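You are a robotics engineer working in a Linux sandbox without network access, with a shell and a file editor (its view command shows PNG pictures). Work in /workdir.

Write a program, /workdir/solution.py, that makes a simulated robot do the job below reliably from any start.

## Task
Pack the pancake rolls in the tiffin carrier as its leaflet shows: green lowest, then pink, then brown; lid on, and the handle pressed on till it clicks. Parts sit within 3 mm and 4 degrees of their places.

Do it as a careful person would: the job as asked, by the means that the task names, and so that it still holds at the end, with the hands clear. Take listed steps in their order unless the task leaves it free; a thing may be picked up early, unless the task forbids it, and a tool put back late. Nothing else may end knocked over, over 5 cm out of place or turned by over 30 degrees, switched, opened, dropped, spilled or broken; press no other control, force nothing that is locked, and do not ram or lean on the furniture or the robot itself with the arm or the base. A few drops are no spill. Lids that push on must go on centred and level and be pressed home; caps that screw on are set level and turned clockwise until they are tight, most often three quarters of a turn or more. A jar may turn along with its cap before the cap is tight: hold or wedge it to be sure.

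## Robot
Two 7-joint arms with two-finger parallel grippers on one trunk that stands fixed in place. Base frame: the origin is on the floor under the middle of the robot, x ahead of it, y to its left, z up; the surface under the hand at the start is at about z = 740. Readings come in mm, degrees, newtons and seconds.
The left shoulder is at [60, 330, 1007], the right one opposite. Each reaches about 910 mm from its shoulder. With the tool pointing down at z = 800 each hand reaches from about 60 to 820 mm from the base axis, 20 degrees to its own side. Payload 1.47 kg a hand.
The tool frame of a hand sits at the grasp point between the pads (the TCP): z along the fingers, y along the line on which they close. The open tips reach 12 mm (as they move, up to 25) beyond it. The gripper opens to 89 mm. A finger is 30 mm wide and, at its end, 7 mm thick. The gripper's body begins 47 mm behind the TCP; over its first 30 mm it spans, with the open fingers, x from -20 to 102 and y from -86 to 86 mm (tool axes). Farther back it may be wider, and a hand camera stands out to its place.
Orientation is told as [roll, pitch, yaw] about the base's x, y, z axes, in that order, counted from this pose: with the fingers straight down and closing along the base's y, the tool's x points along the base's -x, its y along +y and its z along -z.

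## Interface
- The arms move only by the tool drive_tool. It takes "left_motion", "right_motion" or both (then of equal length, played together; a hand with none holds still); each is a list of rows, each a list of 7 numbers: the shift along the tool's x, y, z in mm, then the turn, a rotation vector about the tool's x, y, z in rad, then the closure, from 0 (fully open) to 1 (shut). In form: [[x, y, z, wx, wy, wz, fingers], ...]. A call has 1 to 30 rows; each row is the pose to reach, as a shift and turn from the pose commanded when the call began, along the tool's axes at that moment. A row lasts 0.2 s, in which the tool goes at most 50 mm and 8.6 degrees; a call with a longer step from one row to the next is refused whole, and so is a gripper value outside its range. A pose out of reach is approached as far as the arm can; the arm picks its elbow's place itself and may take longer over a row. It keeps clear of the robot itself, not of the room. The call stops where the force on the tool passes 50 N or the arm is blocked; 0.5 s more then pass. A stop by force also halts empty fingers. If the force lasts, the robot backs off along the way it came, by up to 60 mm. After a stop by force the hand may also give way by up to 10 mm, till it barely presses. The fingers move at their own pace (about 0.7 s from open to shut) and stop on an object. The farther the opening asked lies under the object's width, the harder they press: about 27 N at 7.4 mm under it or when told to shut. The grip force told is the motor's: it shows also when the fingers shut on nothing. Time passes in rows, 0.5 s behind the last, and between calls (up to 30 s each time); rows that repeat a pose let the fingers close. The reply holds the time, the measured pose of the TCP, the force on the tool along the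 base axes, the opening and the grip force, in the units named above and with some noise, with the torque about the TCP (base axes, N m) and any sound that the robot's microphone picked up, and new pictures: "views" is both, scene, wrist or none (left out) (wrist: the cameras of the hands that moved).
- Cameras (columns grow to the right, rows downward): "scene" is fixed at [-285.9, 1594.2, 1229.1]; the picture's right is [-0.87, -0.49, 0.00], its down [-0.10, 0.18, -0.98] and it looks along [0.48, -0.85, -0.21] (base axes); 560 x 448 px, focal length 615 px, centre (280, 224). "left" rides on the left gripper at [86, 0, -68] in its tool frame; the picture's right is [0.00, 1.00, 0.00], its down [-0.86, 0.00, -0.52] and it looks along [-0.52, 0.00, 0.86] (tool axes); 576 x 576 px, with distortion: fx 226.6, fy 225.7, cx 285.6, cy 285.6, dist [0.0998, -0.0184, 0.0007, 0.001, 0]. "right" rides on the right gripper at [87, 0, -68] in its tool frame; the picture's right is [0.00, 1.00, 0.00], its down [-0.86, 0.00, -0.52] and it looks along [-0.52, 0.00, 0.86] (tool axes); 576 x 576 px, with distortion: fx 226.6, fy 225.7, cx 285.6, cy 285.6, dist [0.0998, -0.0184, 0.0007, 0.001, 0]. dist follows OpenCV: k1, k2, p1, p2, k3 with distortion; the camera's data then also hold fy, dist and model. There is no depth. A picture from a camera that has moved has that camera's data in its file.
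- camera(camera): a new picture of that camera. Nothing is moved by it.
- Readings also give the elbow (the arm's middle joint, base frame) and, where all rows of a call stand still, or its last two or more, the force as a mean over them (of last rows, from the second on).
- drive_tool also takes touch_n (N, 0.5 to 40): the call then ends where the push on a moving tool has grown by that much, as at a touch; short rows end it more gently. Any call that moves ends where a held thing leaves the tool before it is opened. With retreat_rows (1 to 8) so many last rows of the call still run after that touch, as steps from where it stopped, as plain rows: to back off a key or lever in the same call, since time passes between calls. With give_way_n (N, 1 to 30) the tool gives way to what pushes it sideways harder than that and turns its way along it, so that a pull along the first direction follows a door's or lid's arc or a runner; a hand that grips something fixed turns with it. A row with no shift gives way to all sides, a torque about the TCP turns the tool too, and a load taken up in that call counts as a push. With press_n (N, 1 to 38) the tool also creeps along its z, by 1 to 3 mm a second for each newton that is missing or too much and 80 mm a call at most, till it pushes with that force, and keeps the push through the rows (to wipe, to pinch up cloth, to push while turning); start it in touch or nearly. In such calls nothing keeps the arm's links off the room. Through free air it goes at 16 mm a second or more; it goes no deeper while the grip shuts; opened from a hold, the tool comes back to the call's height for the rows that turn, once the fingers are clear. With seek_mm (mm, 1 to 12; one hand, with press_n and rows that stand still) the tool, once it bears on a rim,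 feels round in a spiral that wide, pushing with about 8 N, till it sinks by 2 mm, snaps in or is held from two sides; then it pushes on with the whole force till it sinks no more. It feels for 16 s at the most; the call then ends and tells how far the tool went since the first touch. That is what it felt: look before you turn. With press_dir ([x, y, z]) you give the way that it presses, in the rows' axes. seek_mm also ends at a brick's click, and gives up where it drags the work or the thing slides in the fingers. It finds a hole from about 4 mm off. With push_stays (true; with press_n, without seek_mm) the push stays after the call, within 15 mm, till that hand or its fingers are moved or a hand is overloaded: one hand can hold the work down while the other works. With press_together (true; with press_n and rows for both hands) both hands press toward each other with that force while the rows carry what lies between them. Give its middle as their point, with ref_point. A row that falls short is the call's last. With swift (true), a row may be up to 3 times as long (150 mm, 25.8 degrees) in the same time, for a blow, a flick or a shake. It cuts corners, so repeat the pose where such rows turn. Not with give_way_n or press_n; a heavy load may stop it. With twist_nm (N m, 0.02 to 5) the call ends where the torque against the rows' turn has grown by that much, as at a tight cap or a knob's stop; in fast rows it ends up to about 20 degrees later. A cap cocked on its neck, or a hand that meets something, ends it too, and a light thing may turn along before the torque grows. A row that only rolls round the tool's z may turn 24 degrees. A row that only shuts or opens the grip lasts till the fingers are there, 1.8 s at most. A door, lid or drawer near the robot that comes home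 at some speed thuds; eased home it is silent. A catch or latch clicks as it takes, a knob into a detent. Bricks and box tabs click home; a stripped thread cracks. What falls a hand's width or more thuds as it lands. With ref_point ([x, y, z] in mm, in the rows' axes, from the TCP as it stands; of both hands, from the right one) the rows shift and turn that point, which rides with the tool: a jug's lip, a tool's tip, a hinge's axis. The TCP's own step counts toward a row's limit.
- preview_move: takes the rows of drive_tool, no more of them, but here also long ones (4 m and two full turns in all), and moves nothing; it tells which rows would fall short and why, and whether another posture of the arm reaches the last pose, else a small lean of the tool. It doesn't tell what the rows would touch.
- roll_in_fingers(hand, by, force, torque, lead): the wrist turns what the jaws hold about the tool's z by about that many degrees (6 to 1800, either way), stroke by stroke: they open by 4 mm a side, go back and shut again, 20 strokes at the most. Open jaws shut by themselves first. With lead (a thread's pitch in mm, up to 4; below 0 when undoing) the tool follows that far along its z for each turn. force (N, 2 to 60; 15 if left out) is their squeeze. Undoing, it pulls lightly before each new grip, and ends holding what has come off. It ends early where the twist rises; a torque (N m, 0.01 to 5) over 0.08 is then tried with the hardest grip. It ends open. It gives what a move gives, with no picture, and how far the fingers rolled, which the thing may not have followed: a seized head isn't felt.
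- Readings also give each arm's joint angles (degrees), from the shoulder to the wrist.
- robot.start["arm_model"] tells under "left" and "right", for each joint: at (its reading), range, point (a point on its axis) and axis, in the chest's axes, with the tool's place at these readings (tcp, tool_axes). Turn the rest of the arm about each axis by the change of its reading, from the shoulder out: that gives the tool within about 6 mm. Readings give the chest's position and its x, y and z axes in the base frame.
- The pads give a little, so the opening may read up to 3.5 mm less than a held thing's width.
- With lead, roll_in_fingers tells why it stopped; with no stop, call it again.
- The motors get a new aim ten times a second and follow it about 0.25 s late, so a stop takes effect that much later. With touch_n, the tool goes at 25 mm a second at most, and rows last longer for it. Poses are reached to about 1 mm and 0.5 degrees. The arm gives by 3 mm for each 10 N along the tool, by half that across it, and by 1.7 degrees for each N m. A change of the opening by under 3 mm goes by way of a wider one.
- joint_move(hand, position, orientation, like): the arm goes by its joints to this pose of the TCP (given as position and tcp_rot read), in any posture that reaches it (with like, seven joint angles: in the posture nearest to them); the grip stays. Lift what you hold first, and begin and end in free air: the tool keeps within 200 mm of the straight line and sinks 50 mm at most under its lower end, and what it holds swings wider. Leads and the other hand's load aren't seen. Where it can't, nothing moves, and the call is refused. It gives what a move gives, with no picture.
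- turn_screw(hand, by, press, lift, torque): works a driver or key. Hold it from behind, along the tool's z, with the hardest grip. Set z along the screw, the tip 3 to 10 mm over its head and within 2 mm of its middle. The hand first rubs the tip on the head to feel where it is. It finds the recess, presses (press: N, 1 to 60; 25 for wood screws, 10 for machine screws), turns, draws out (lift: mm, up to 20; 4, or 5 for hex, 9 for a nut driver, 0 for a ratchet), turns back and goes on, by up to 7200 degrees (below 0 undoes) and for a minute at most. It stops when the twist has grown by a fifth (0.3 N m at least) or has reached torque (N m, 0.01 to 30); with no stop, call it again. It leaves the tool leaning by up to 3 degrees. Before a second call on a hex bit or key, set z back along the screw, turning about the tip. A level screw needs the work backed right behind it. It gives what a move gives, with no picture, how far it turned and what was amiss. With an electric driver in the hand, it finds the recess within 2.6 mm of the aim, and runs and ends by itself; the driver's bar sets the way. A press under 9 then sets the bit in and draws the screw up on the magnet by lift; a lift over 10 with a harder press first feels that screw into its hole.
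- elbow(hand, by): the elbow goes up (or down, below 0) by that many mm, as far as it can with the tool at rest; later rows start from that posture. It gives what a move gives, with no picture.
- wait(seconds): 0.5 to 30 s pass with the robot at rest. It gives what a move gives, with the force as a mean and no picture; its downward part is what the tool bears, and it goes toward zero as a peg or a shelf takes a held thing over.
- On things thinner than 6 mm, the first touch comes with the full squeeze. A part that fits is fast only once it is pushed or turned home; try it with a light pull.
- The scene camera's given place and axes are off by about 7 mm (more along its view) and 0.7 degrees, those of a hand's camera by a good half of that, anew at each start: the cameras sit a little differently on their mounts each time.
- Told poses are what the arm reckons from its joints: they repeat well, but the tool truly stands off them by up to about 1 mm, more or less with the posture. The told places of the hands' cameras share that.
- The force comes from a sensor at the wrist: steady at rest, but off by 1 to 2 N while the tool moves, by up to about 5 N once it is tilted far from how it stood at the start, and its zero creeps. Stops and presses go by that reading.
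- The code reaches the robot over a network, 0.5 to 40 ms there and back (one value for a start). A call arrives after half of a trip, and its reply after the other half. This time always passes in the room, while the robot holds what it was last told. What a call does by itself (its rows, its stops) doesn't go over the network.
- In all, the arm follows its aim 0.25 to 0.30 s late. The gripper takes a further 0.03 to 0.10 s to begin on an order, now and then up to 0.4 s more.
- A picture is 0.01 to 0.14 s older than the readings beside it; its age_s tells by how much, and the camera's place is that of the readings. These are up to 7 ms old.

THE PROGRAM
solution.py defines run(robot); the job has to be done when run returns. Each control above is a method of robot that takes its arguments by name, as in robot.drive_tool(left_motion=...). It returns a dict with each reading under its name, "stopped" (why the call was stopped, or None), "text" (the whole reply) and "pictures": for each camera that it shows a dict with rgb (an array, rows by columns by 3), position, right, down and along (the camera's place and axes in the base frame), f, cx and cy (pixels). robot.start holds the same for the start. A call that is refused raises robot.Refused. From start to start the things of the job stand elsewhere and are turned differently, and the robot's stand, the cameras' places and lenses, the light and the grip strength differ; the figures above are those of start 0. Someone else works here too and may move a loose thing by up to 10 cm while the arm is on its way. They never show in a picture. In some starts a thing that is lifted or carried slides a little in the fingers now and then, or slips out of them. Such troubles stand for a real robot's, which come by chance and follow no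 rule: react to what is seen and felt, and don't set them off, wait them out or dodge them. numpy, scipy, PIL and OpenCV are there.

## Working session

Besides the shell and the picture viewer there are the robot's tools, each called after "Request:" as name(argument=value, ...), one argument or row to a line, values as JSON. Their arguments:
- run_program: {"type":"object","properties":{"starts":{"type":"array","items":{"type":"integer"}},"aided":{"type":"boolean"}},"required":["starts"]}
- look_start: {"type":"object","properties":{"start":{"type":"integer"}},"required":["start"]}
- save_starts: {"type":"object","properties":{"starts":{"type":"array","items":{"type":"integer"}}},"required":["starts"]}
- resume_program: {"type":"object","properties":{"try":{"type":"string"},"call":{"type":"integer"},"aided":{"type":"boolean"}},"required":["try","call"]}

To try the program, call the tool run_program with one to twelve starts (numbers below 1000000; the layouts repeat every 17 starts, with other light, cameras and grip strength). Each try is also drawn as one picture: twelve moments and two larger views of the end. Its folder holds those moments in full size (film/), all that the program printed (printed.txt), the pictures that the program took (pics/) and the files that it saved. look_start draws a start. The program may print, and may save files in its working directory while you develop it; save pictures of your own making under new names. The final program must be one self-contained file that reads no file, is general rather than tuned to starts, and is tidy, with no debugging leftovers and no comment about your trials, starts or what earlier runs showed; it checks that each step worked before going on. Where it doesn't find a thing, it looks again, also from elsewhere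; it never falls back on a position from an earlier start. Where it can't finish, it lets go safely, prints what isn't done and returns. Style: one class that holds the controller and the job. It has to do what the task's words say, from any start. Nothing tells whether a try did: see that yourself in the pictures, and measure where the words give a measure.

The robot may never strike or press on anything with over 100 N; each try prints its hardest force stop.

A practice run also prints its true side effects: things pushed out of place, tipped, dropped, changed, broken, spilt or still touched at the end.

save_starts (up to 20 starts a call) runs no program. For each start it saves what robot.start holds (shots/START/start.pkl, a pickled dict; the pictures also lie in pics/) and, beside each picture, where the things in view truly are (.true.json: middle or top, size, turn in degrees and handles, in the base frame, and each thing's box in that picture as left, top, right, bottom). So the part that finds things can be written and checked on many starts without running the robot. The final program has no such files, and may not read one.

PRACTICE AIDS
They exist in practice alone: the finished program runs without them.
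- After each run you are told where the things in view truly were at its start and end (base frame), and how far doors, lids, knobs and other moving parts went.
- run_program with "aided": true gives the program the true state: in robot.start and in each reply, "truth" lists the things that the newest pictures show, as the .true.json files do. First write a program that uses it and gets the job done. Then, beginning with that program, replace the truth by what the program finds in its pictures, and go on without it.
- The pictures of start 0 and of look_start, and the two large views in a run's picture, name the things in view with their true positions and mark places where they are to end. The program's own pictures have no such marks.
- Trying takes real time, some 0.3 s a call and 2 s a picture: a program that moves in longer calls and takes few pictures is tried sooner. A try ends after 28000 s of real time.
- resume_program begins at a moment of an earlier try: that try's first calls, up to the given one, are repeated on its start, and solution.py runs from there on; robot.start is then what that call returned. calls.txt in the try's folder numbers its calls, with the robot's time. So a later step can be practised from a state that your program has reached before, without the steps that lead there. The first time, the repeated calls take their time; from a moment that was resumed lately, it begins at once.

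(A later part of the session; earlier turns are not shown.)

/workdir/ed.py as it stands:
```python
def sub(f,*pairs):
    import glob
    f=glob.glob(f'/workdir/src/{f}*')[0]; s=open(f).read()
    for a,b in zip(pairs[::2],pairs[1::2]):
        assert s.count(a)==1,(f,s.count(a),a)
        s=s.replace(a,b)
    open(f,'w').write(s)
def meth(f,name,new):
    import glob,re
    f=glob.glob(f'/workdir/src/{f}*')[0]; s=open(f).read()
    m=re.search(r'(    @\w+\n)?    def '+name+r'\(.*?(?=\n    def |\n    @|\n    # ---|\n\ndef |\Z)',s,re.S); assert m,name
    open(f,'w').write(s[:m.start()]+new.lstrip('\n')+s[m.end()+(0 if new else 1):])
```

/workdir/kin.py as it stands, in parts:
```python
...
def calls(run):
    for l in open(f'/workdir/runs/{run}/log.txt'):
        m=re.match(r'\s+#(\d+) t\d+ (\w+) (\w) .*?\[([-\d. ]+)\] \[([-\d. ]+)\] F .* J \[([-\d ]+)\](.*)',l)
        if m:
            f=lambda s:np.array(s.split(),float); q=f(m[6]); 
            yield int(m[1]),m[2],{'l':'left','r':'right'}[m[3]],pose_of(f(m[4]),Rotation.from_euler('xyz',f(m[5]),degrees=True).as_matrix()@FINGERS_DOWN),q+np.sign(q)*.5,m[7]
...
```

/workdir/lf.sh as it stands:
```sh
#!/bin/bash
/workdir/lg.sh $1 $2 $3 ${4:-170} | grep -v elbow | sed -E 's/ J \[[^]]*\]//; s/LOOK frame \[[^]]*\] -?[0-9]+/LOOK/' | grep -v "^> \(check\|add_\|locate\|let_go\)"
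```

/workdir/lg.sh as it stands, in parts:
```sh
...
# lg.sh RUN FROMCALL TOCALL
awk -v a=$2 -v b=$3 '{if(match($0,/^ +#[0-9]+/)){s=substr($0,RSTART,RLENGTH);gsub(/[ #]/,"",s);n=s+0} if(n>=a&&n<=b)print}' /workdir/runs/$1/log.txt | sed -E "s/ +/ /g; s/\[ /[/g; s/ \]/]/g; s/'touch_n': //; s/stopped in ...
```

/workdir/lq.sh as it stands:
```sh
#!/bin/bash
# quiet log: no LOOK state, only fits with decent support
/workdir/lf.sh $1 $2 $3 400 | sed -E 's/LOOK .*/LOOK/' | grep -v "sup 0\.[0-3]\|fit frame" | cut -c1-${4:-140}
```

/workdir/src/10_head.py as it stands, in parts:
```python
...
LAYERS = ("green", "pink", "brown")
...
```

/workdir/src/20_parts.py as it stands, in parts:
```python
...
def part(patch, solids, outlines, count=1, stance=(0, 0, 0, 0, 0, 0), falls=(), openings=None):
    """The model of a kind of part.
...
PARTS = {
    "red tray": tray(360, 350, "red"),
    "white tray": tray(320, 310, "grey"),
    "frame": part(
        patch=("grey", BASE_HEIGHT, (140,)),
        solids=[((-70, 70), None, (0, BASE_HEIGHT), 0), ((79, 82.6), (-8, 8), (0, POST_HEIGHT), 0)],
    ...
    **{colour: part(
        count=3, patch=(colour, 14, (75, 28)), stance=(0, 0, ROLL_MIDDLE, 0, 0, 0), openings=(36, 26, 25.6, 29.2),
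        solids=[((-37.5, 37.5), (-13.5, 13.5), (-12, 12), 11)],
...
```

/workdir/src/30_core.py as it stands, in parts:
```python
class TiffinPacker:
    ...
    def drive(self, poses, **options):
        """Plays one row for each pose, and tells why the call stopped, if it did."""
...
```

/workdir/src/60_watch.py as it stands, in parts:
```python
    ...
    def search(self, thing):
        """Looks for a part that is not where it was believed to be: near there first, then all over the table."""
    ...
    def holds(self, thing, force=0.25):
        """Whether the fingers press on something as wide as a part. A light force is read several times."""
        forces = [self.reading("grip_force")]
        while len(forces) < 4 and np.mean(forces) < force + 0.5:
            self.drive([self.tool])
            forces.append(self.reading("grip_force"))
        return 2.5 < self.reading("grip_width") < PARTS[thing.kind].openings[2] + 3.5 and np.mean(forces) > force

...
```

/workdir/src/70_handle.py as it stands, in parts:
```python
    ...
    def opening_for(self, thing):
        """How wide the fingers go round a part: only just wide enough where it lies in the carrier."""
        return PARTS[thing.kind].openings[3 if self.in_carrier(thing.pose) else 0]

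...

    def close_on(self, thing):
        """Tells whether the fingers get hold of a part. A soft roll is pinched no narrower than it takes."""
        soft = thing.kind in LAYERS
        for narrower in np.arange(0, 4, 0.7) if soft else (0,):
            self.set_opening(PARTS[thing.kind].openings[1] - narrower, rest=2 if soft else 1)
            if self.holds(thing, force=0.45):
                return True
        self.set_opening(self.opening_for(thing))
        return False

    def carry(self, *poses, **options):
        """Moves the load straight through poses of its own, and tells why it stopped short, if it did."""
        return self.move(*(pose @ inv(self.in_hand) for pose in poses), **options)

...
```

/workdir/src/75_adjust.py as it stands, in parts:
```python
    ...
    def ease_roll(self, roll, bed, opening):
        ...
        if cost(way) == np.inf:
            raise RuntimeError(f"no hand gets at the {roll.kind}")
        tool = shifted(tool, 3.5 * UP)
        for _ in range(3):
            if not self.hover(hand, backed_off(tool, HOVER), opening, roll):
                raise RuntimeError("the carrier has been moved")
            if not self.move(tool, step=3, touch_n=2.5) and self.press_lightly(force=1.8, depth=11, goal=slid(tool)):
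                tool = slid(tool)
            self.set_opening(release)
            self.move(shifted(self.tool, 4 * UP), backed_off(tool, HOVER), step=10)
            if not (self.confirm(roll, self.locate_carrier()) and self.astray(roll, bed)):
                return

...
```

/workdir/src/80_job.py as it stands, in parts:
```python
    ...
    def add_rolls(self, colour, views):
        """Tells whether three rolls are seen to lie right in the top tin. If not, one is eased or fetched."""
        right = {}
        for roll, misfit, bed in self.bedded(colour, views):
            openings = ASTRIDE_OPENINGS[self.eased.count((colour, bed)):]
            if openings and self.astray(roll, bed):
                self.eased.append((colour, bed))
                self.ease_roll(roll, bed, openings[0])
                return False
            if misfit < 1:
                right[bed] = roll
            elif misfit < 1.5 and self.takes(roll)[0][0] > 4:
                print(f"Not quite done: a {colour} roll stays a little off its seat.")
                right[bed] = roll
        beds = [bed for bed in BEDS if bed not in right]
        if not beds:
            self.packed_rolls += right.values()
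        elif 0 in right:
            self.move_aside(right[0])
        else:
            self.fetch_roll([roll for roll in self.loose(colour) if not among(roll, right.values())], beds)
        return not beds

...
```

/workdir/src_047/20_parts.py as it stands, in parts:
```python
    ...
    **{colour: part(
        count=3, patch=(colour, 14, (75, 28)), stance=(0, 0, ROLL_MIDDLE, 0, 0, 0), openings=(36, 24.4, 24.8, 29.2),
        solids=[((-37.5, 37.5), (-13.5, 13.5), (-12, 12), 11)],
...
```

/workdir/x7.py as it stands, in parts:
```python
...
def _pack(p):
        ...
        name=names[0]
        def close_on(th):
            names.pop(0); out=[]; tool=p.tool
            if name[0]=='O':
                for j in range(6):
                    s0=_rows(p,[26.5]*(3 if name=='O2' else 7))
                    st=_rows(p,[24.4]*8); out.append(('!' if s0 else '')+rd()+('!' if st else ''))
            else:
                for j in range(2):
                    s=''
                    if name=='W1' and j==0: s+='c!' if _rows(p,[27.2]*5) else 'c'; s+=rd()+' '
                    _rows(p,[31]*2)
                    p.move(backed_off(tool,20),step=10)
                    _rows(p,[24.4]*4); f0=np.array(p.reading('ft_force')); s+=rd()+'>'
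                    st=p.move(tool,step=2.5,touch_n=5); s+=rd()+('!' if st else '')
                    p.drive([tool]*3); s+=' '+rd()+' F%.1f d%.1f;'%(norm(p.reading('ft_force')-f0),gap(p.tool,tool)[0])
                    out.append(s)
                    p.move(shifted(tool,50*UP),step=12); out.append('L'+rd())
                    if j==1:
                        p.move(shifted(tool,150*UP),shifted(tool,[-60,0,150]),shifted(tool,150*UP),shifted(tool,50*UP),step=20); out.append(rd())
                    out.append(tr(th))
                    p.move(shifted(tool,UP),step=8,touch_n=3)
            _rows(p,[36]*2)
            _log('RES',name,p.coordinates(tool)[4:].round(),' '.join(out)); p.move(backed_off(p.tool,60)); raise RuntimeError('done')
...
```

```bash
cd /workdir; grep RES runs/051*/log.txt | sed 's/runs.051_start//; s/.log.txt:RES//; s/  */ /g' | sort -k2,2 | cut -c1-260
```

```text
50 O1 [15. 25.] 24.8/1.8 24.8/2.1 24.8/1.5 24.3/2.3 24.3/1.6 24.3/2.2
55 O1 [ 0. 10.] 24.3/1.6 24.3/1.8 24.3/2.4 24.0/2.0 25.0/1.9 24.0/2.2
60 O1 [-0. 25.] 24.7/1.0 24.7/1.3 24.7/1.6 24.7/2.1 24.7/2.2 24.7/1.7
67 O1 [18. 25.] 24.4/2.3 25.2/2.1 24.4/2.0 24.7/2.3 24.7/2.5 24.7/2.2
68 O1 [ 0. -10.] 24.8/1.9 24.8/1.9 24.8/2.0 24.8/1.6 24.8/1.8 24.8/2.0
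69 O1 [15. 25.] 24.8/1.8 24.5/2.1 24.5/2.4 24.5/2.1 24.5/1.7 24.5/2.5
70 O1 [-0. 25.] 24.8/1.8 23.9/2.6 23.9/2.2 23.9/2.4 23.9/2.1 23.9/2.6
73 O1 [15. 25.] 24.9/0.9! 24.3/1.1 24.9/0.0! 24.3/0.3 24.9/0.3 24.9/0.4
75 O1 [-15. 25.] 24.8/1.9 24.8/2.2 24.8/2.0 24.5/2.1 24.5/2.1 24.5/2.2
78 O1 [15. 25.] 24.1/2.1 24.1/1.9 24.4/1.5 24.4/2.4 24.1/2.3 24.1/2.7
79 O1 [-15. 25.] 25.0/1.9 25.0/1.9 25.0/2.1 25.0/2.1 24.3/2.0 24.3/1.9
84 O1 [-18. 19.] 25.2/1.7 24.8/1.9 24.8/2.0 24.8/1.4 24.8/2.1 24.8/2.1
50 O2 [-15. 25.] 24.8/1.8 24.8/2.2 24.8/1.6 24.3/1.3 24.3/1.3 24.3/2.2
55 O2 [-18. 25.] !25.0/2.6 25.6/3.1! 25.0/2.3 25.6/2.4! 25.0/1.8 25.3/1.6!
60 O2 [15. 25.] 24.4/2.1 24.4/1.8 24.4/2.0 24.4/2.0 24.4/2.2 25.2/1.3
67 O2 [ 0. 25.] 24.4/1.9 24.4/2.0 24.4/1.5 24.4/2.0 24.4/1.4 24.4/1.8
68 O2 [-15. 24.] 24.4/1.6 24.4/2.0 24.4/2.3 24.4/2.5 24.4/1.7 24.4/2.8
69 O2 [-15. 25.] 24.8/0.3! 24.5/0.2 23.1/1.7 24.5/0.4 24.5/0.2 24.8/0.5
70 O2 [ 18. -10.] 24.4/0.1 23.9/0.1 24.4/0.0 24.4/0.0 24.4/0.0 24.4/0.1
73 O2 [-15. 25.] 24.9/1.9 24.3/2.5 24.3/1.9 24.3/2.2 24.3/1.8 24.9/1.9
75 O2 [15. 25.] 24.8/1.6 24.8/2.0 24.5/2.4 24.5/2.5 24.5/1.8 24.5/1.7
78 O2 [-15. 25.] 24.1/2.4 24.1/2.9 24.1/2.7 24.1/2.5 24.1/2.3 24.1/2.4
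79 O2 [15. 25.] 25.0/1.3 24.3/2.3 25.0/2.1 25.0/2.3 25.0/2.4 25.0/1.9
84 O2 [15. 25.] 24.8/1.4 24.8/1.6 24.8/1.6 24.5/1.9 24.5/2.3 24.5/2.3
50 W1 [15. 25.] c27.3/0.3 24.3/0.1>24.3/0.2! 25.1/1.7 F0.6 d0.6; L25.1/2.2 T[-1. 0.1 22.4] t36 24.0/0.0>24.3/0.1! 24.3/1.1 F1.2 d1.0; L24.0/0.1 24.0/0.1 T[-23.9 -8.4 67.3] t80
50 W1 [15. 25.] c27.5/0.0 24.3/0.0>24.8/0.0! 24.8/1.5 F0.4 d0.7; L24.8/1.3 T[-0.7 -1. 23.9] t2 24.3/0.1>24.8/0.2! 25.1/1.4 F2.9 d1.1; L25.1/2.2 25.1/1.6 T[ 3.6 -0.3 25.3] t37
55 W1 [-15. -0.] c27.2/0.5 24.3/0.0>24.3/0.5! 25.3/1.4 F3.2 d1.3; L25.0/1.8 T[-0.1 1.4 24.9] t2 25.0/0.1>25.0/0.5! 25.0/1.1 F2.0 d1.4; L25.0/1.5 25.0/1.3 T[-0.1 0.4 21.5] t2
55 W1 [15. 19.] c27.2/0.0 24.0/0.0>24.3/0.0! 25.0/1.3 F2.7 d1.1; L25.0/1.5 T[-4.2 -0.5 21.9] t2 25.0/0.1>25.3/0.1! 25.3/0.9 F0.4 d1.0; L25.0/0.0 25.0/0.1 T[-68.2 -23.6 48.6] t0
60 W1 [-15. 25.] c26.8/0.0 24.7/0.1>24.7/0.1 24.7/0.1 F0.4 d0.5; L24.7/0.0 T[-24.7 91.6 43.3] t0 24.7/0.2>24.7/0.1 24.7/0.0 F0.4 d0.1; L24.7/0.1 24.7/0.1 T[-23.3 91.5 42.4] t0
60 W1 [-15. 25.] c27.3/0.9 23.9/0.2>24.4/1.0! 24.7/1.2 F1.3 d1.5; L24.7/1.5 T[-2.6 0.2 24.3] t3 24.7/0.0>24.7/0.8! 24.7/1.2 F1.4 d1.0; L24.7/1.1 24.7/0.8 T[ 0.9 0.2 24.8] t4
67 W1 [-15. 25.] c27.3/1.2 23.9/0.0>24.4/0.1! 25.2/2.5 F7.9 d6.3; L23.9/0.1 T[-19.1 6.5 63. ] t0 24.4/0.1>24.4/0.3! 25.2/3.5 F7.4 d6.0; L24.4/0.0 23.9/0.0 T[-16.5 13.2 68.7] t0
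67 W1 [-15. 25.] c27.6/0.0 24.4/0.1>24.4/0.1! 25.2/1.1 F2.7 d0.9; L24.7/0.0 T[-20.8 28.8 61.7] t99 24.4/0.1>24.7/0.0! 26.5/0.1 F2.8 d2.8; L24.4/0.0 24.4/0.1 T[-26.8 27.1 59.9] t41
68 W1 [ 0. 25.] c27.3/0.0 23.9/0.1>24.4/0.2! 24.8/2.0 F3.1 d2.1; L24.8/1.6 T[ 2.1 -0.6 25.2] t0 24.8/0.1>25.2/0.9! 24.8/1.4 F1.0 d0.9; L24.8/1.8 24.8/1.7 T[ 7.7 -0.2 26.9] t1
68 W1 [15. 25.] c27.3/0.0 23.9/0.1>23.9/0.5! 24.8/1.8 F2.1 d0.9; L24.8/2.5 T[-0.2 0.4 22. ] t36 24.8/0.1>24.8/0.3 24.8/0.2 F0.7 d0.5; L24.8/0.1 24.8/0.1 T[-17.4 -10.4 68.7] t80
69 W1 [ -0. -10.] c27.6/0.0 24.8/0.1>25.2/0.5! 25.9/0.5 F0.4 d1.0; L24.1/0.2 T[ 5.9 0.1 72.3] t0 24.5/0.1>24.5/0.2 24.5/1.0 F0.6 d0.4; L24.5/0.1 24.5/0.1 T[ 5.7 -1. 71.9] t0
69 W1 [-15. 19.] c27.6/0.1 24.5/0.0>24.8/0.4! 24.8/0.5 F0.5 d0.9; L24.8/1.5 T[-1. 1.1 22.8] t3 24.5/0.0>24.8/0.2! 24.8/1.4 F0.6 d1.5; L24.8/2.4 24.8/1.7 T[ 2.8 0.4 23.8] t3
70 W1 [15. 25.] c27.1/0.1 24.4/0.1>24.8/1.1! 24.8/0.9 F2.3 d0.6; L25.3/1.6 T[-3.2 -0.7 23.5] t1 24.8/0.1>23.9/0.3! 24.8/1.8 F2.5 d0.9; L24.8/1.5 24.8/1.3 T[ 0.3 -0.6 25.4] t3
70 W1 [15. 25.] c27.1/1.2 23.9/0.1>24.4/0.5! 24.8/2.5 F2.3 d1.3; L24.8/1.6 T[-1.5 -0.9 23.5] t36 24.8/0.1>25.3/0.3 24.8/0.1 F0.4 d0.9; L24.8/0.1 24.8/0.0 T[-17. -11.8 68.9] t80
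73 W1 [-15. 25.] c27.2/0.8 23.9/0.1>24.3/0.8! 24.9/2.0 F2.7 d2.3; L24.9/2.4 T[-1.6 0.6 21.5] t38 24.9/0.1>24.9/0.2! 24.9/0.6 F0.7 d1.5; L24.9/0.0 24.9/0.0 T[-15.3 11.8 69.8] t80
73 W1 [-18. 25.] c27.6/0.4 24.9/0.1>24.9/0.6! 25.3/1.8 F0.3 d0.8; L25.3/1.9 T[-3.3 -0.1 22.7] t35 23.9/0.1>24.3/1.1 24.3/0.5 F1.0 d0.8; L23.9/0.1 23.9/0.1 T[-20.6 12.6 67.7] t80
75 W1 [-15. 19.] c27.2/0.0 23.9/0.1>24.5/1.0! 24.8/2.0 F2.5 d1.0; L24.8/1.4 T[ 0.5 0.4 24.3] t2 24.8/0.0>25.2/1.0! 24.8/1.5 F1.0 d1.3; L24.8/1.7 24.8/1.3 T[ 5.4 1.1 23. ] t3
75 W1 [15. 25.] c26.8/1.1 23.9/0.0>23.9/0.0! 24.8/2.4 F3.1 d0.9; L24.8/2.4 T[ 0.8 0. 23.9] t37 24.8/0.1>24.8/0.2! 24.8/0.4 F0.7 d0.5; L24.8/0.0 24.8/0.1 T[-15. -6.8 71.6] t100
78 W1 [-0. 0.] c26.8/0.2 24.1/0.2>24.1/0.1! 24.4/1.8 F2.5 d2.1; L24.4/1.0 T[-0.3 0.8 23.7] t0 24.4/0.1>24.8/0.5! 25.2/2.0 F2.0 d1.5; L25.2/0.5 25.2/1.3 T[-0.3 0.2 22.7] t0
78 W1 [15. 25.] c27.2/1.1 24.1/0.0>24.4/0.4! 24.4/1.7 F0.8 d0.3; L24.8/1.4 T[-2.5 -0.1 23.1] t4 24.4/0.0>24.4/0.0! 24.8/1.1 F0.4 d0.6; L24.8/1.6 24.8/1.3 T[ 1.6 -0.2 26.5] t4
79 W1 [-15. 25.] c27.2/0.7 24.0/0.0>24.3/0.3! 25.0/1.4 F2.1 d1.3; L25.0/1.4 T[-2.4 0.4 24.1] t3 25.0/0.1>24.3/9.7! 25.0/1.4 F1.0 d7.2; L25.0/0.8 25.0/2.1 T[ 1. 0.4 26.2] t4
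79 W1 [-15. 25.] c27.5/0.0 24.3/0.0>25.0/1.4! 38.7/0.1 F1.8 d1.7; L25.0/1.4 T[-1.3 -0.3 24.1] t4 25.0/0.2>25.0/0.6! 25.9/0.2 F0.5 d0.7; L25.0/0.0 25.0/0.0 T[-18.2 11.6 70. ] t1
84 W1 [-18. 25.] c27.5/1.3 24.5/0.0>24.8/0.9! 25.5/2.7 F6.8 d4.5; L25.5/2.2 T[-5.3 0.3 29.6] t16 24.5/0.1>24.5/0.3! 25.2/2.4 F6.4 d4.1; L24.5/0.0 24.5/0.1 T[-22.1 15. 68.7] t0
84 W1 [15. 25.] c26.8/0.4 24.0/0.1>24.0/0.3! 24.8/2.2 F2.1 d0.6; L24.8/2.0 T[ 0.7 0.2 23.4] t37 24.8/0.0>25.2/0.5 24.8/0.6 F0.4 d0.4; L24.8/0.1 24.8/0.1 T[-15.1 -11.5 70. ] t80
50 W2 [-18. 25.] 24.0/0.1>24.3/0.5! 25.7/2.8 F7.7 d4.8; L25.1/1.7 T[-5.5 0.9 29.2] t17 24.0/0.1>24.0/0.3! 25.1/2.9 F8.2 d4.8; L24.0/0.1 24.0/0.0 T[-19.6 14.6 68.6] t0
55 W2 [15. 25.] 24.0/0.1>24.0/0.5! 25.3/2.3 F3.7 d1.8; L25.3/1.9 T[-4.1 1.2 25.4] t36 24.0/0.0>24.3/1.0! 24.3/0.5 F1.1 d1.2; L24.0/0.1 24.0/0.2 T[-23.4 -7.6 69. ] t80
60 W2 [15. 25.] 24.4/0.0>24.7/0.7! 24.7/1.2 F0.4 d0.9; L24.7/1.2 T[-3.3 -1. 24.8] t3 24.7/0.0>25.2/1.0! 24.7/1.5 F0.6 d0.5; L24.7/1.4 24.7/1.3 T[ 2.6 -0.7 26.2] t4
67 W2 [-15. 25.] 24.4/0.0>24.7/0.4! 25.2/2.4 F2.9 d1.7; L25.2/2.2 T[-1.7 -0.4 22.9] t38 23.9/0.0>24.4/1.1! 24.4/0.8 F0.8 d1.7; L23.9/0.0 23.9/0.0 T[-19.6 8.4 68.2] t80
68 W2 [-18. 25.] 24.4/0.0>24.4/0.1! 25.2/2.1 F7.0 d4.6; L25.6/1.7 T[-4.9 -0.1 28.9] t16 24.4/0.0>24.4/0.5! 25.2/2.3 F6.6 d5.1; L24.4/0.0 24.4/0.1 T[-17. 16.3 69.8] t0
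69 W2 [18. 25.] 24.5/0.1>24.5/0.3! 25.5/3.4 F3.8 d3.7; L25.2/1.6 T[-1.9 -0.6 22.3] t36 24.1/0.1>24.1/0.5! 24.5/0.1 F0.4 d1.0; L24.1/0.0 24.1/0.0 T[-28.7 -9.3 66.1] t80
70 W2 [-15. 25.] 24.8/0.0>24.8/0.7! 24.4/4.4 F1.1 d0.8; L24.4/3.4 T[ 0.3 0.7 22.1] t37 23.9/0.1>24.4/1.2! 24.4/0.7 F0.4 d1.3; L23.9/0.0 23.9/0.1 T[-20.5 7.9 67.3] t80
73 W2 [ 0. 19.] 24.9/0.2>25.3/1.8! 24.9/1.1 F2.3 d0.8; L24.9/1.3 T[-3.8 0.4 21.7] t1 24.9/0.1>23.9/0.0! 24.9/1.7 F2.5 d0.8; L24.9/1.4 24.9/0.8 T[-2.8 -0.3 21.8] t1
75 W2 [-18. 25.] 24.5/0.0>24.5/0.1! 25.2/2.6 F3.1 d3.8; L25.2/2.1 T[-3.8 1. 23. ] t35 23.9/0.1>23.9/0.3! 24.5/0.9 F1.9 d1.0; L23.9/0.0 23.9/0.1 T[-28. 10.5 66.2] t80
78 W2 [-18. 25.] 24.8/0.0>24.8/1.1! 26.4/3.5 F1.1 d0.7; L24.4/2.6 T[-5.2 0.9 24.2] t2 24.1/0.0>24.1/0.2! 24.8/2.0 F2.3 d1.5; L24.8/2.1 24.8/1.7 T[-2.7 0.7 25.9] t2
79 W2 [18. 25.] 24.0/0.1>24.3/0.4! 25.0/2.2 F2.7 d0.8; L25.3/1.3 T[-3.6 -0.7 25.1] t2 24.0/0.1>24.0/0.5! 25.0/1.4 F2.6 d1.5; L25.0/1.9 25.0/2.0 T[ 0.3 -1.3 27.3] t2
84 W2 [-15. 25.] 24.5/0.1>24.8/0.7! 26.0/3.1 F8.8 d6.7; L25.5/2.1 T[-4.7 0.9 29.5] t22 24.5/0.1>24.5/0.7! 25.2/1.9 F3.4 d1.0; L25.2/2.1 25.2/1.9 T[ 3.4 0.5 25.7] t39
```

```bash
cd /workdir && python3 - <<'E'
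import re,glob
for d in sorted(glob.glob('runs/051*')+glob.glob('runs/049*')):
    L=open(d+'/log.txt').read().split('\n')
    C={int(m[1]):m[2] for m in re.finditer(r'(?m)^\s*(\d+)\D+?([\d.]+)',open(d+'/calls.txt').read())}
    for i,l in enumerate(L):
        if l.startswith('RES O'):
            j=max(k for k in range(i) if 'LOOK' in L[k]); o=[]
            for k in L[j:i]:
                m=re.search(r'#(\d+) t\d+ drive \w (\d+) .*F \[([^]]*)\] w (\S+) (\S+)',k)
                if m: o.append('%s/%s%s(%.1f)'%(m[4],m[5],'!' if 'left the' in k else '',float(C[int(m[1])])-float(C[int(m[1])-1]))+('F'+','.join(m[3].split()) if len(o)<3 else ''))
            print(d[5:8],d[-2:],l[4:6],*o[:5])
E
grep -n "" runs/051_start73/calls.txt | sed -n 70,74p | cut -c1-200; grep -h "left the tool" runs/051_start73/log.txt | cut -c120-330
```

```text
049 60 O  35.9/0.1(3.8)F-0.3,-0.1,-0.3 26.8/0.2(1.4)F-0.6,0.1,-0.5 24.7/1.4(2.3)F-0.5,0.,-0.1 26.8/0.2(1.2) 24.4/1.8(2.4)
049 67 O  35.6/0.0(3.7)F0.,-0.2,0.4 26.8/0.6(1.3)F-0.1,-0.4,0.5 24.7/1.4(2.4)F0.,-0.3,0.9 26.8/0.5(1.1) 24.4/1.8(2.3)
049 68 O  35.9/0.1(3.6)F-0.7,0.8,-0.1 26.5/0.5(1.5)F-0.6,1.,0.1 24.8/0.0!(1.6)F-0.3,1.1,-0.1 26.9/0.1(1.2) 24.8/0.0(2.1)
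049 73 O  35.9/0.0(3.9)F0.,0.2,0.1 26.4/0.7(1.4)F0.,0.,0. 23.9/2.2(2.4)F0.1,0.1,0.6 26.4/1.0(1.1) 24.3/2.3(2.4)
051 50 O1 35.9/0.2(4.0)F-0.1,0.1,0.5 26.5/0.7(2.2)F-0.1,0.1,-0.3 24.8/1.8(2.4)F0.1,0.2,0.2 26.7/0.5(1.9) 24.8/2.1(2.2)
051 50 O2 35.9/0.0(3.7)F-0.4,0.1,0.4 27.3/0.8(1.3)F0.1,0.,0.5 24.8/1.8(2.4)F-0.1,-0.3,0.5 26.7/0.1(1.2) 24.8/2.2(2.4)
051 55 O1 35.5/0.1(3.8)F0.,0.4,-0.2 26.9/0.8(2.1)F0.,0.3,-0.1 24.3/1.6(2.4)F0.1,0.3,0.4 26.9/0.3(1.9) 24.3/1.8(2.4)
051 55 O2 35.8/0.1(3.9)F0.,-0.5,0.7 26.2/0.4!(1.7)F0.2,-0.4,-0.2 25.0/2.6(2.3)F0.4,-0.3,0.3 26.9/1.2(1.2) 25.6/3.1!(1.3)
051 60 O1 35.9/0.0(3.6)F-0.3,0.6,0. 26.8/0.1(2.2)F-0.2,0.4,-0.1 24.7/1.0(2.3)F-0.3,0.3,-0.3 26.8/1.8(2.0) 24.7/1.3(2.3)
051 60 O2 35.6/0.0(3.6)F0.3,0.2,-0.2 26.8/0.3(1.4)F0.,0.4,-0.4 24.4/2.1(2.3)F0.2,0.,-0.2 26.8/0.1(1.2) 24.4/1.8(2.4)
051 67 O1 35.9/0.0(3.3)F-0.7,-0.3,0.8 26.5/0.0(2.1)F-0.5,-0.2,0.7 24.4/2.3(2.4)F-0.6,-0.2,0.9 26.8/0.2(1.9) 25.2/2.1(2.3)
051 67 O2 36.4/0.1(3.6)F-0.3,0.1,0.4 26.5/1.5(1.4)F-0.4,0.,0.4 24.4/1.9(2.3)F-0.3,0.,0.9 26.5/1.3(1.1) 24.4/2.0(2.4)
051 68 O1 35.9/0.1(3.7)F0.6,0.1,-0.2 26.9/0.7(2.1)F0.9,-0.1,0.1 24.8/1.9(2.4)F0.7,-0.2,0.4 26.9/1.2(2.0) 24.8/1.9(2.4)
051 68 O2 36.3/0.0(3.5)F-1.4,0.6,1.4 26.9/0.8(1.4)F-1.4,0.6,1.7 24.4/1.6(2.4)F-1.1,0.6,1.9 26.5/0.4(1.1) 24.4/2.0(2.4)
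051 69 O1 35.7/0.0(3.6)F-0.2,0.9,0.2 26.9/0.5(2.1)F-0.2,1.1,-0.5 24.8/1.8(2.4)F-0.3,0.8,0. 26.9/1.0(1.9) 24.5/2.1(2.4)
051 69 O2 36.0/0.0(3.5)F0.1,-0.1,0.5 26.2/0.2(1.4)F0.4,0.2,0.8 24.8/0.3!(1.6)F-0.1,-0.1,0.1 26.9/0.1(1.1) 24.5/0.2(2.2)
051 70 O1 36.1/0.0(3.5)F0.1,0.2,-0.4 26.5/1.0(2.2)F-0.2,0.,-0.3 24.8/1.8(2.3)F-0.2,0.1,-0.1 26.9/0.4(2.0) 23.9/2.6(2.4)
051 70 O2 36.3/0.1(3.4)F-0.6,-0.3,-0.3 26.5/0.1(1.4)F-0.6,-0.3,-0.4 24.4/0.1(2.1)F-0.6,-0.2,-0.5 26.5/0.0(1.2) 23.9/0.1(2.1)
051 73 O1 35.9/0.0(3.8)F-0.4,0.,0.4 26.4/1.2(2.2)F-0.2,-0.2,0.3 24.9/0.9!(1.4)F-0.5,-0.1,0. 26.8/0.0(1.9) 24.3/1.1(2.2)
051 73 O2 35.5/0.2(3.9)F0.5,0.1,0. 26.8/0.2(1.4)F0.3,0.2,0.1 24.9/1.9(2.4)F0.2,0.,0.1 26.8/0.0(1.1) 24.3/2.5(2.2)
051 75 O1 35.6/0.0(3.7)F0.3,0.1,-0.3 26.8/0.7(2.3)F0.2,0.2,-0.2 24.8/1.9(2.3)F0.2,-0.3,-0.2 26.8/0.4(2.0) 24.8/2.2(2.3)
051 75 O2 36.0/0.1(3.5)F-0.9,0.,0. 26.5/0.8(1.4)F-0.4,-0.2,0. 24.8/1.6(2.2)F-0.8,-0.4,0.3 26.8/0.4(1.2) 24.8/2.0(2.4)
051 78 O1 36.0/0.1(3.6)F0.3,2.1,0.3 27.2/0.0(2.1)F0.7,1.5,-0.6 24.1/2.1(2.4)F0.9,1.7,-0.7 26.8/0.3(1.9) 24.1/1.9(2.3)
051 78 O2 35.6/0.0(3.7)F0.5,-0.7,-1.5 27.2/1.1(1.4)F0.6,-0.8,-1.6 24.1/2.4(2.3)F0.8,-0.8,-1.2 26.8/0.2(1.1) 24.1/2.9(2.3)
051 79 O1 35.5/0.1(3.5)F-0.1,0.7,-0.4 26.9/0.3(2.1)F0.1,0.7,-0.1 25.0/1.9(2.3)F0.1,0.9,-0.3 26.9/0.2(2.0) 25.0/1.9(2.3)
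051 79 O2 35.5/0.1(3.5)F0.1,0.5,1.1 26.9/0.1(1.3)F0.5,0.2,0.3 25.0/1.3(2.3)F0.2,0.3,0.5 26.2/0.8(1.1) 24.3/2.3(2.4)
051 84 O1 36.0/0.0(3.3)F0.4,-0.1,-0.2 27.2/0.2(2.2)F0.8,-0.1,0. 25.2/1.7(2.3)F0.6,0.,0. 26.8/0.5(1.9) 24.8/1.9(2.4)
051 84 O2 36.0/0.0(3.5)F0.7,0.4,0.3 26.5/0.6(1.3)F0.8,0.1,0.1 24.8/1.4(2.4)F1.,0.1,0.6 26.8/0.3(1.1) 24.8/1.6(2.6)
70:70 118.9 s drive_tool
71:71 120.3 s drive_tool
72:72 121.5 s elbow
73:73 122.8 s drive_tool
74:74 123.9 s elbow
  22   73   89] ['stopped in row 5 (right hand): the held thing left the tool; the commanded pose is now the measured one']
  22   73   89] ['stopped in row 8 (right hand): the held thing left the tool; the commanded pose is now the measured one']
```

```bash
cd /workdir && python3 - <<'E'
from ed import *
sub('20',"openings=(36, 26, 25.6, 29.2)","openings=(36, 24.4, 24.8, 29.2)")
sub('10',"ASTRIDE_OPENINGS","TOUCHING_OPENING = 26.5\nASTRIDE_OPENINGS")
meth('70','close_on','''
    def close_on(self, thing):
        """Tells whether the fingers get hold of a part. A soft roll is first touched, then pinched just enough."""
        soft = thing.kind in LAYERS
        if soft:
            self.set_opening(TOUCHING_OPENING, rows=7)
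        for narrower in (0, 1, 2) if soft else (0,):
            self.set_opening(PARTS[thing.kind].openings[1] - narrower, rows=8 if soft else 5)
            if self.holds(thing, force=0.75 - 0.2 * narrower):
                return True
        self.set_opening(self.opening_for(thing))
        return False
''')
meth('30','set_opening','''
    def set_opening(self, opening, rows=5):
        """Moves the fingers alone, and gives them so many rows to come to rest."""
        self.opening[self.hand] = opening
        for _ in range(3):
            if not self.drive([self.tool] * rows):
                return
''')
E
for r in 67 68 69; do grep -n -B3 "!! pick_up.*\(met something\|stopped on\)" runs/050_start$r/log.txt | grep -v "^--\|fit " | sed 's/  */ /g; s/stopped in row/STOP/; s/the commanded pose.*//; s/the force on the tool changed by/dF/; s/([a-z]* hand)//' | cut -c1-230 | head -18; done
```

```text
1100- #598 t1052 drive l 14 {'touch_n': 3} [ 559.2 -100.3 775.1] [ -8.2 32.5 167. ] F [-0.4 0.1 0.8] w 35.9 0.0 J [-89 -58 129 101 35 19 21] ['STOP 14 : dF as much as was asked; 
1101- #599 t1053 drive l 3 [527.3 -99.8 820.7] [ -8. 32.6 167.8] F [ 0.2 -0.1 -0.1] w 35.9 0.0 J [-80 -53 122 107 33 23 23] 
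1102:!! pick_up RuntimeError('the fingers met something beside the pink')
1054- #629 t1091 drive l 13 {'touch_n': 3} [ 379.9 -114.9 773.3] [16.1 21.6 10. ] F [-3.2 1. 0.2] w 35.9 0.0 J [-100 -60 132 73 44 91 -145] ['STOP 13 : dF as much as was asked; 
1055- #630 t1092 drive l 3 [ 398.4 -125.6 820.4] [16.3 22.3 10. ] F [-3.2 0.7 -0.9] w 35.9 0.1 J [-106 -60 132 62 43 100 -142] 
1056:!! pick_up RuntimeError('the fingers met something beside the pink')
1081- #643 t1121 drive r 14 {'touch_n': 3} [ 361.8 -104.2 773.6] [ 16.6 26.2 -168.5] F [-3.4 2.5 2.1] w 35.9 0.0 J [-48 -31 104 157 1 9 50] ['STOP 13 : dF as much as was asked; 
1082- #644 t1122 drive r 3 [340.9 -89.1 818.8] [ 16.7 26.3 -169.6] F [-3. 2.2 0.9] w 35.9 0.0 J [-26 -31 86 156 3 22 50] 
1083:!! pick_up RuntimeError('the fingers met something beside the pink')
1357- #683 t1211 drive l 15 {'touch_n': 3} [ 649.8 -149.5 780.8] [-16.2 24.2 65.7] F [ 0.2 -0.3 0.4] w 36.0 0.0 J [-125 -65 144 62 68 52 -109] ['STOP 15 : dF as much as was asked; 
1358- #684 t1212 drive l 3 [ 642.4 -122.1 830.6] [-16.8 23.8 65.1] F [ 0.3 0. -0.2] w 36.0 0.0 J [-122 -56 140 72 67 54 -112] 
1359:!! pick_up RuntimeError('the fingers met something beside the pink')
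1648- #869 t1542 drive r 14 {'touch_n': 3} [363. 137.4 773.5] [-16.2 20. 167.4] F [-0.7 0.1 1.3] w 36.4 0.2 J [-72 -38 136 124 44 9 42] ['STOP 14 : dF as much as was asked; 
1649- #870 t1543 drive r 3 [345.2 122.6 822.3] [-16. 20.3 169.8] F [-0.2 0.2 0. ] w 36.4 0.1 J [-59 -31 123 130 38 13 44] 
1650:!! pick_up RuntimeError('the fingers met something beside the pink')
1739- #923 t1641 drive r 14 {'touch_n': 3} [361.9 138. 773.9] [-17.1 25.8 166.2] F [-0.4 0.5 0.9] w 36.0 0.0 J [-71 -38 136 128 18 3 66] ['STOP 14 : dF as much as was asked; 
1740- #924 t1642 drive r 3 [336.1 125.6 820.6] [-16.4 25.7 165.8] F [-0.2 0.2 -0.1] w 36.0 0.1 J [-55 -32 121 133 16 9 69] 
1741:!! pick_up RuntimeError('the fingers met something beside the pink')
1754- #930 t1662 drive r 14 {'touch_n': 3} [360.1 137.5 774. ] [-16.9 25.7 166.3] F [-0.1 0.1 0.7] w 36.0 0.0 J [-72 -37 136 128 16 3 68] ['STOP 14 : dF as much as was asked; 
1755- #931 t1664 drive r 3 [334.6 126.1 820.4] [-16.8 26. 166.5] F [-0.2 0.3 -0.2] w 36.0 0.0 J [-56 -31 122 133 14 8 70] 
1756:!! pick_up RuntimeError('the fingers met something beside the pink')
1774- #942 t1694 drive r 15 {'touch_n': 3} [366.8 138.3 773.6] [ 16.4 -22.8 -13.1] F [-0.9 0.3 1.8] w 36.0 0.2 J [ -72 -38 136 125 36 7 -130] ['STOP 15 : dF as much as was asked; 
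1775- #943 t1695 drive r 3 [337.4 125.5 821.8] [ 16.5 -22.8 -12.7] F [-0.2 0.3 0.2] w 36.0 0.1 J [ -56 -32 121 132 31 11 -125] 
1776:!! pick_up RuntimeError('the fingers met something beside the pink')
1869- #1001 t1799 elbow l 0 {'by': -26.948689039290283} [543.6 115.4 995.2] [-12.4 19. 109.6] F [0.2 0.1 0.3] w 36.0 0.0 J [-66 -29 78 121 48 51 -78] 
1870- #1002 t1801 drive l 8 [662.9 -27.5 965.4] [-20.4 29.5 64.9] F [ 0.3 -0.3 0.1] w 36.0 0.0 J [-123 -42 129 79 70 67 -118] 
1871- #1003 t1805 drive l 7 {'touch_n': 3} [663.3 -28.3 885.9] [-20.6 29.1 64.9] F [-0.1 -0.6 0.4] w 36.0 0.1 J [-123 -47 131 83 76 61 -125] ['STOP 4 : dF as much as was asked; 
```

```bash
cd /workdir && ./lq.sh 050_start78 168 299 150 | grep -v "elbow\|^ *drift\|LOOK" | head -150 | awk 'NR<=4 || /^>|fit|STOP|TOUCH|\{/' | cut -c1-140
```

```text
 #168 t303 l 1 [563 -106.2 778.2] [0 10 177.6] F [0 0 0.7] w 26.4 0.8 
 #169 t304 l 1 [563 -106.2 778.2] [0 10 177.6] F [0.1 0.1 0.6] w 26.4 1.3 
 #170 t304 l 1 [563 -106.2 778.2] [0 10 177.6] F [0 -0.1 0.4] w 26.4 0.5 
 #171 t306 l 6 [562.7 -105.9 828] [0.2 10.1 177.6] F [-0.2 0.3 0] w 26.4 1.1 
> lay_roll 0 
 fit green [172] sup 0.73 [566.9 -106.4 806.1] 177.5 moved 0.5 0.0 err [-1.1 -0.4 0.1] yaw 0.5 tilt 0.2/0
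 fit tin [174] sup 0.73 [722.7 61.5 744.9] -84.8 moved 2.8 0.3 err [-1.2 -1.5 0.4] yaw 0.2 tilt 0.1/0
 #177 t318 l 7 {3} [718.9 61.3 833] [0.2 10.1 -174.8] F [-0.3 0.1 0.5] w 26.0 0.1 
> search green 
 fit green [185] sup 0.82 [652.2 8.7 752] -33.0 moved 2.5 7.0 err [0.2 -1.3 -1] yaw 0.0 tilt 0.0/92
 fit green [185, 188] sup 0.73 [652.6 9.3 753.6] -31.2 moved 1.7 3.3 
> lay_flat 
> stroke green 
> move_aside green 
> stroke green 
 #191 t341 l 6 {3} [598.8 41.9 839] [0 0 -121.1] F [-0.3 0 0.6] w 0.0 22.8 
 #193 t344 l 14 {3} [598.9 41.7 777.9] [-0.1 0 -121.1] F [-0.1 0.5 0.4] w 0.0 22.5 
 #194 t348 l 18 {5} [641.4 15.2 778.9] [-0.1 0 -121.2] F [-0.8 0.3 0.7] w 0.0 22.0 
> search green 
 fit green [197] sup 0.71 [682 -10.8 752] -37.0 moved 1.8 3.0 err [0 -0.8 -1] yaw -2.0 tilt 0.0/94
 fit green [197] sup 0.71 [682 -10.8 752] -37.0 moved 1.7 3.0 err [0 -0.8 -1] yaw -2.0 tilt 0.0/94
 fit green [197, 199] sup 0.76 [681.7 -10.4 751.3] -35.5 moved 0.9 1.7 
> lay_flat 
> stroke green 
 fit tin [201] sup 0.80 [723.3 61.9 745] -84.9 moved 0.7 0.1 err [-0.7 -1.1 0.5] yaw 0.1 tilt 0.1/0
 fit green [201] sup 0.82 [719.5 104.1 760.8] -175.1 moved 2.4 0.3 err [-0.5 -0.9 -0.2] yaw -0.1 tilt 0.0/0
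 misfit green 0.13 [-42.4 -0.1 15.8]
 fit green [201] sup 0.90 [726.4 20.7 761.2] 4.2 moved 2.0 1.3 err [-0.6 -1.3 0.2] yaw -0.8 tilt 0.0/0
 misfit green 0.29 [41.4 -0.6 16.2]
 misfit green 0.13 [-42.4 -0.1 15.8]
 misfit green 0.20 [-42.4 -0.1 15.8]
 misfit green 0.29 [41.4 -0.6 16.2]
 misfit green 0.23 [41.4 -0.6 16.2]
> move_aside green 
> stroke green 
 #208 t379 r 6 {3} [624.2 16.4 838.3] [-30.1 0.1 144.5] F [0.4 -0.9 -0.6] w 0.0 23.1 
 #210 t382 r 13 {3} [624.4 17.6 779.5] [-30.1 0.1 144.5] F [0.1 -0.8 -0.8] w 0.0 22.4 
 #211 t386 r 18 {5} [664.9 -11.9 779.3] [-30.1 0.1 144.5] F [0.2 -0.9 -0.6] w 0.0 22.8 
> search green 
 fit green [217] sup 0.79 [716.4 -30.1 752] -31.9 moved 2.8 1.9 err [0.4 1.9 -1] yaw 0.1 tilt 0.0/100
 fit green [217, 219] sup 0.79 [716.6 -30.3 751.3] -32.6 moved 0.8 1.4 
 fit tin [221] sup 0.90 [723.4 64.2 745.1] -85.0 moved 2.3 0.1 err [-0.7 1.2 0.6] yaw -0.0 tilt 0.0/0
 fit green [221] sup 0.90 [719.5 106 760.8] -175.6 moved 1.9 0.5 err [-0.5 1 -0.2] yaw -0.6 tilt 0.0/0
 misfit green 0.15 [-42 -0.2 15.7]
 fit green [221] sup 0.83 [727 21.9 761.3] 5.5 moved 1.4 1.3 err [-0 -0.1 0.3] yaw 0.5 tilt 0.0/0
 misfit green 0.17 [42.5 -0 16.2]
 misfit green 0.15 [-42 -0.2 15.7]
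 misfit green 0.15 [-42 -0.2 15.7]
 misfit green 0.17 [42.5 -0 16.2]
 misfit green 0.20 [42.5 -0 16.2]
> move_aside green 
> stroke green 
 #225 t415 r 6 {3} [764.9 -79.4 841.4] [-18.9 38.3 -134.4] F [0.1 -1.2 -1.1] w 0.0 22.8 
 #227 t418 r 13 {3} [766.6 -79.1 781.9] [-19.3 38.4 -135] F [-0.2 -1 -0.5] w 0.0 22.9 
 #228 t422 r 18 {5} [724.1 -52.8 782.5] [-19.3 38.4 -135] F [0.3 -2.8 -0.7] w 0.0 22.2 
> search green 
 fit green [231] sup 0.90 [685.7 -19.8 751.9] -18.8 moved 0.8 1.2 err [-1.3 1.2 -1.1] yaw 0.2 tilt 0.0/100
 fit green [231, 233] sup 0.88 [686.4 -19.9 752.2] -18.4 moved 0.7 0.8 
 fit tin [235] sup 0.82 [723.6 64.3 745.1] -84.8 moved 0.2 0.2 err [-0.4 1.3 0.6] yaw 0.2 tilt 0.0/0
 fit green [235] sup 0.85 [719.8 106.6 760.9] -174.9 moved 0.6 0.8 err [-0.2 1.6 -0.1] yaw 0.1 tilt 0.0/0
 misfit green 0.16 [-42.5 0 15.8]
 fit green [235] sup 0.91 [727.2 22.4 761.3] 4.2 moved 0.6 1.3 err [0.2 0.4 0.3] yaw -0.8 tilt 0.0/0
 misfit green 0.24 [42 -0.2 16.2]
 misfit green 0.16 [-42.5 0 15.8]
 misfit green 0.36 [-42.5 0 15.8]
 misfit green 0.24 [42 -0.2 16.2]
 misfit green 0.24 [42 -0.2 16.2]
> move_aside green 
> stroke green 
 #238 t447 r 6 {3} [625 -6 838.5] [-14.8 0.3 161.5] F [0.1 -0.6 -0.1] w 0.0 23.1 
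 #240 t450 r 13 {3} [625.5 -4.7 780.2] [-15.1 -0.1 161.5] F [-0.3 -0.3 -0.1] w 0.0 22.9 
 #241 t454 r 18 {5} [672.6 -21.2 779.8] [-15.1 -0.1 161.5] F [0.1 -0.1 -0.1] w 0.0 22.8 
> search green 
 fit green [244] sup 0.76 [724.1 -32.2 752] -17.0 moved 0.9 3.0 err [0.1 1.8 -1] yaw 2.0 tilt 0.0/100
 fit green [244, 247] sup 0.75 [724.2 -32.5 751] -16.7 moved 1.1 1.9 
 fit tin [249] sup 0.90 [723.3 64.2 745] -85.0 moved 0.3 0.1 err [-0.7 1.2 0.5] yaw 0.0 tilt 0.0/0
 fit green [249] sup 0.89 [719.5 106 760.9] -175.4 moved 0.7 0.5 err [-0.5 1 -0.1] yaw -0.4 tilt 0.0/0
 misfit green 0.09 [-41.9 -0.1 15.9]
 fit green [249] sup 0.80 [726.8 22.3 761.3] 4.3 moved 0.4 0.1 err [-0.2 0.3 0.3] yaw -0.7 tilt 0.0/0
 misfit green 0.18 [42.1 -0.2 16.3]
 misfit green 0.09 [-41.9 -0.1 15.9]
 misfit green 0.16 [-41.9 -0.1 15.9]
 misfit green 0.18 [42.1 -0.2 16.3]
 misfit green 0.18 [42.1 -0.2 16.3]
> move_aside green 
> stroke green 
 #256 t485 l 6 {3} [646.9 -18.9 841.2] [-36.8 34 140.7] F [-0.2 0.5 0.9] w 0.0 22.7 
 #258 t489 l 14 {3} [648.3 -18.7 780.9] [-36.8 34 140.7] F [-0.3 0.2 0.6] w 0.0 22.2 
 #259 t493 l 18 {5} [695 -32.4 780.7] [-37.4 34 140] F [-0.5 0.3 1.2] w 0.0 23.5 
> search green 
 fit green [265] sup 0.72 [745.3 -39.7 752] -15.1 moved 0.5 5.1 err [-0.7 -0.7 -1] yaw -1.1 tilt 0.0/100
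 fit green [265] sup 0.72 [745.3 -39.7 752] -15.1 moved 0.5 5.1 err [-0.7 -0.7 -1] yaw -1.1 tilt 0.0/100
 fit green [265, 267] sup 0.74 [745.6 -39.9 751.2] -15.2 moved 0.9 2.7 
 fit tin [269] sup 0.79 [723.4 61.8 745.2] -84.9 moved 2.4 0.0 err [-0.6 -1.2 0.7] yaw 0.1 tilt 0.0/0
 fit green [269] sup 0.91 [719.4 103.5 761] -175.6 moved 2.5 0.2 err [-0.6 -1.5 -0] yaw -0.6 tilt 0.0/0
 misfit green 0.16 [-41.8 -0.3 15.8]
 fit green [269] sup 0.60 [726.9 19.7 761.3] 4.2 moved 2.6 0.1 err [-0.1 -2.3 0.3] yaw -0.8 tilt 0.0/0
 fit green [269] sup 0.61 [726.9 19.6 761.3] 4.3 moved 2.6 0.0 err [-0.1 -2.4 0.3] yaw -0.7 tilt 0.0/0
 misfit green 0.19 [42.4 -0.3 16.2]
 misfit green 0.16 [-41.8 -0.3 15.8]
 misfit green 0.16 [-41.8 -0.3 15.8]
 misfit green 0.19 [42.4 -0.3 16.2]
 misfit green 0.19 [42.4 -0.3 16.2]
> move_aside green 
> stroke green 
```

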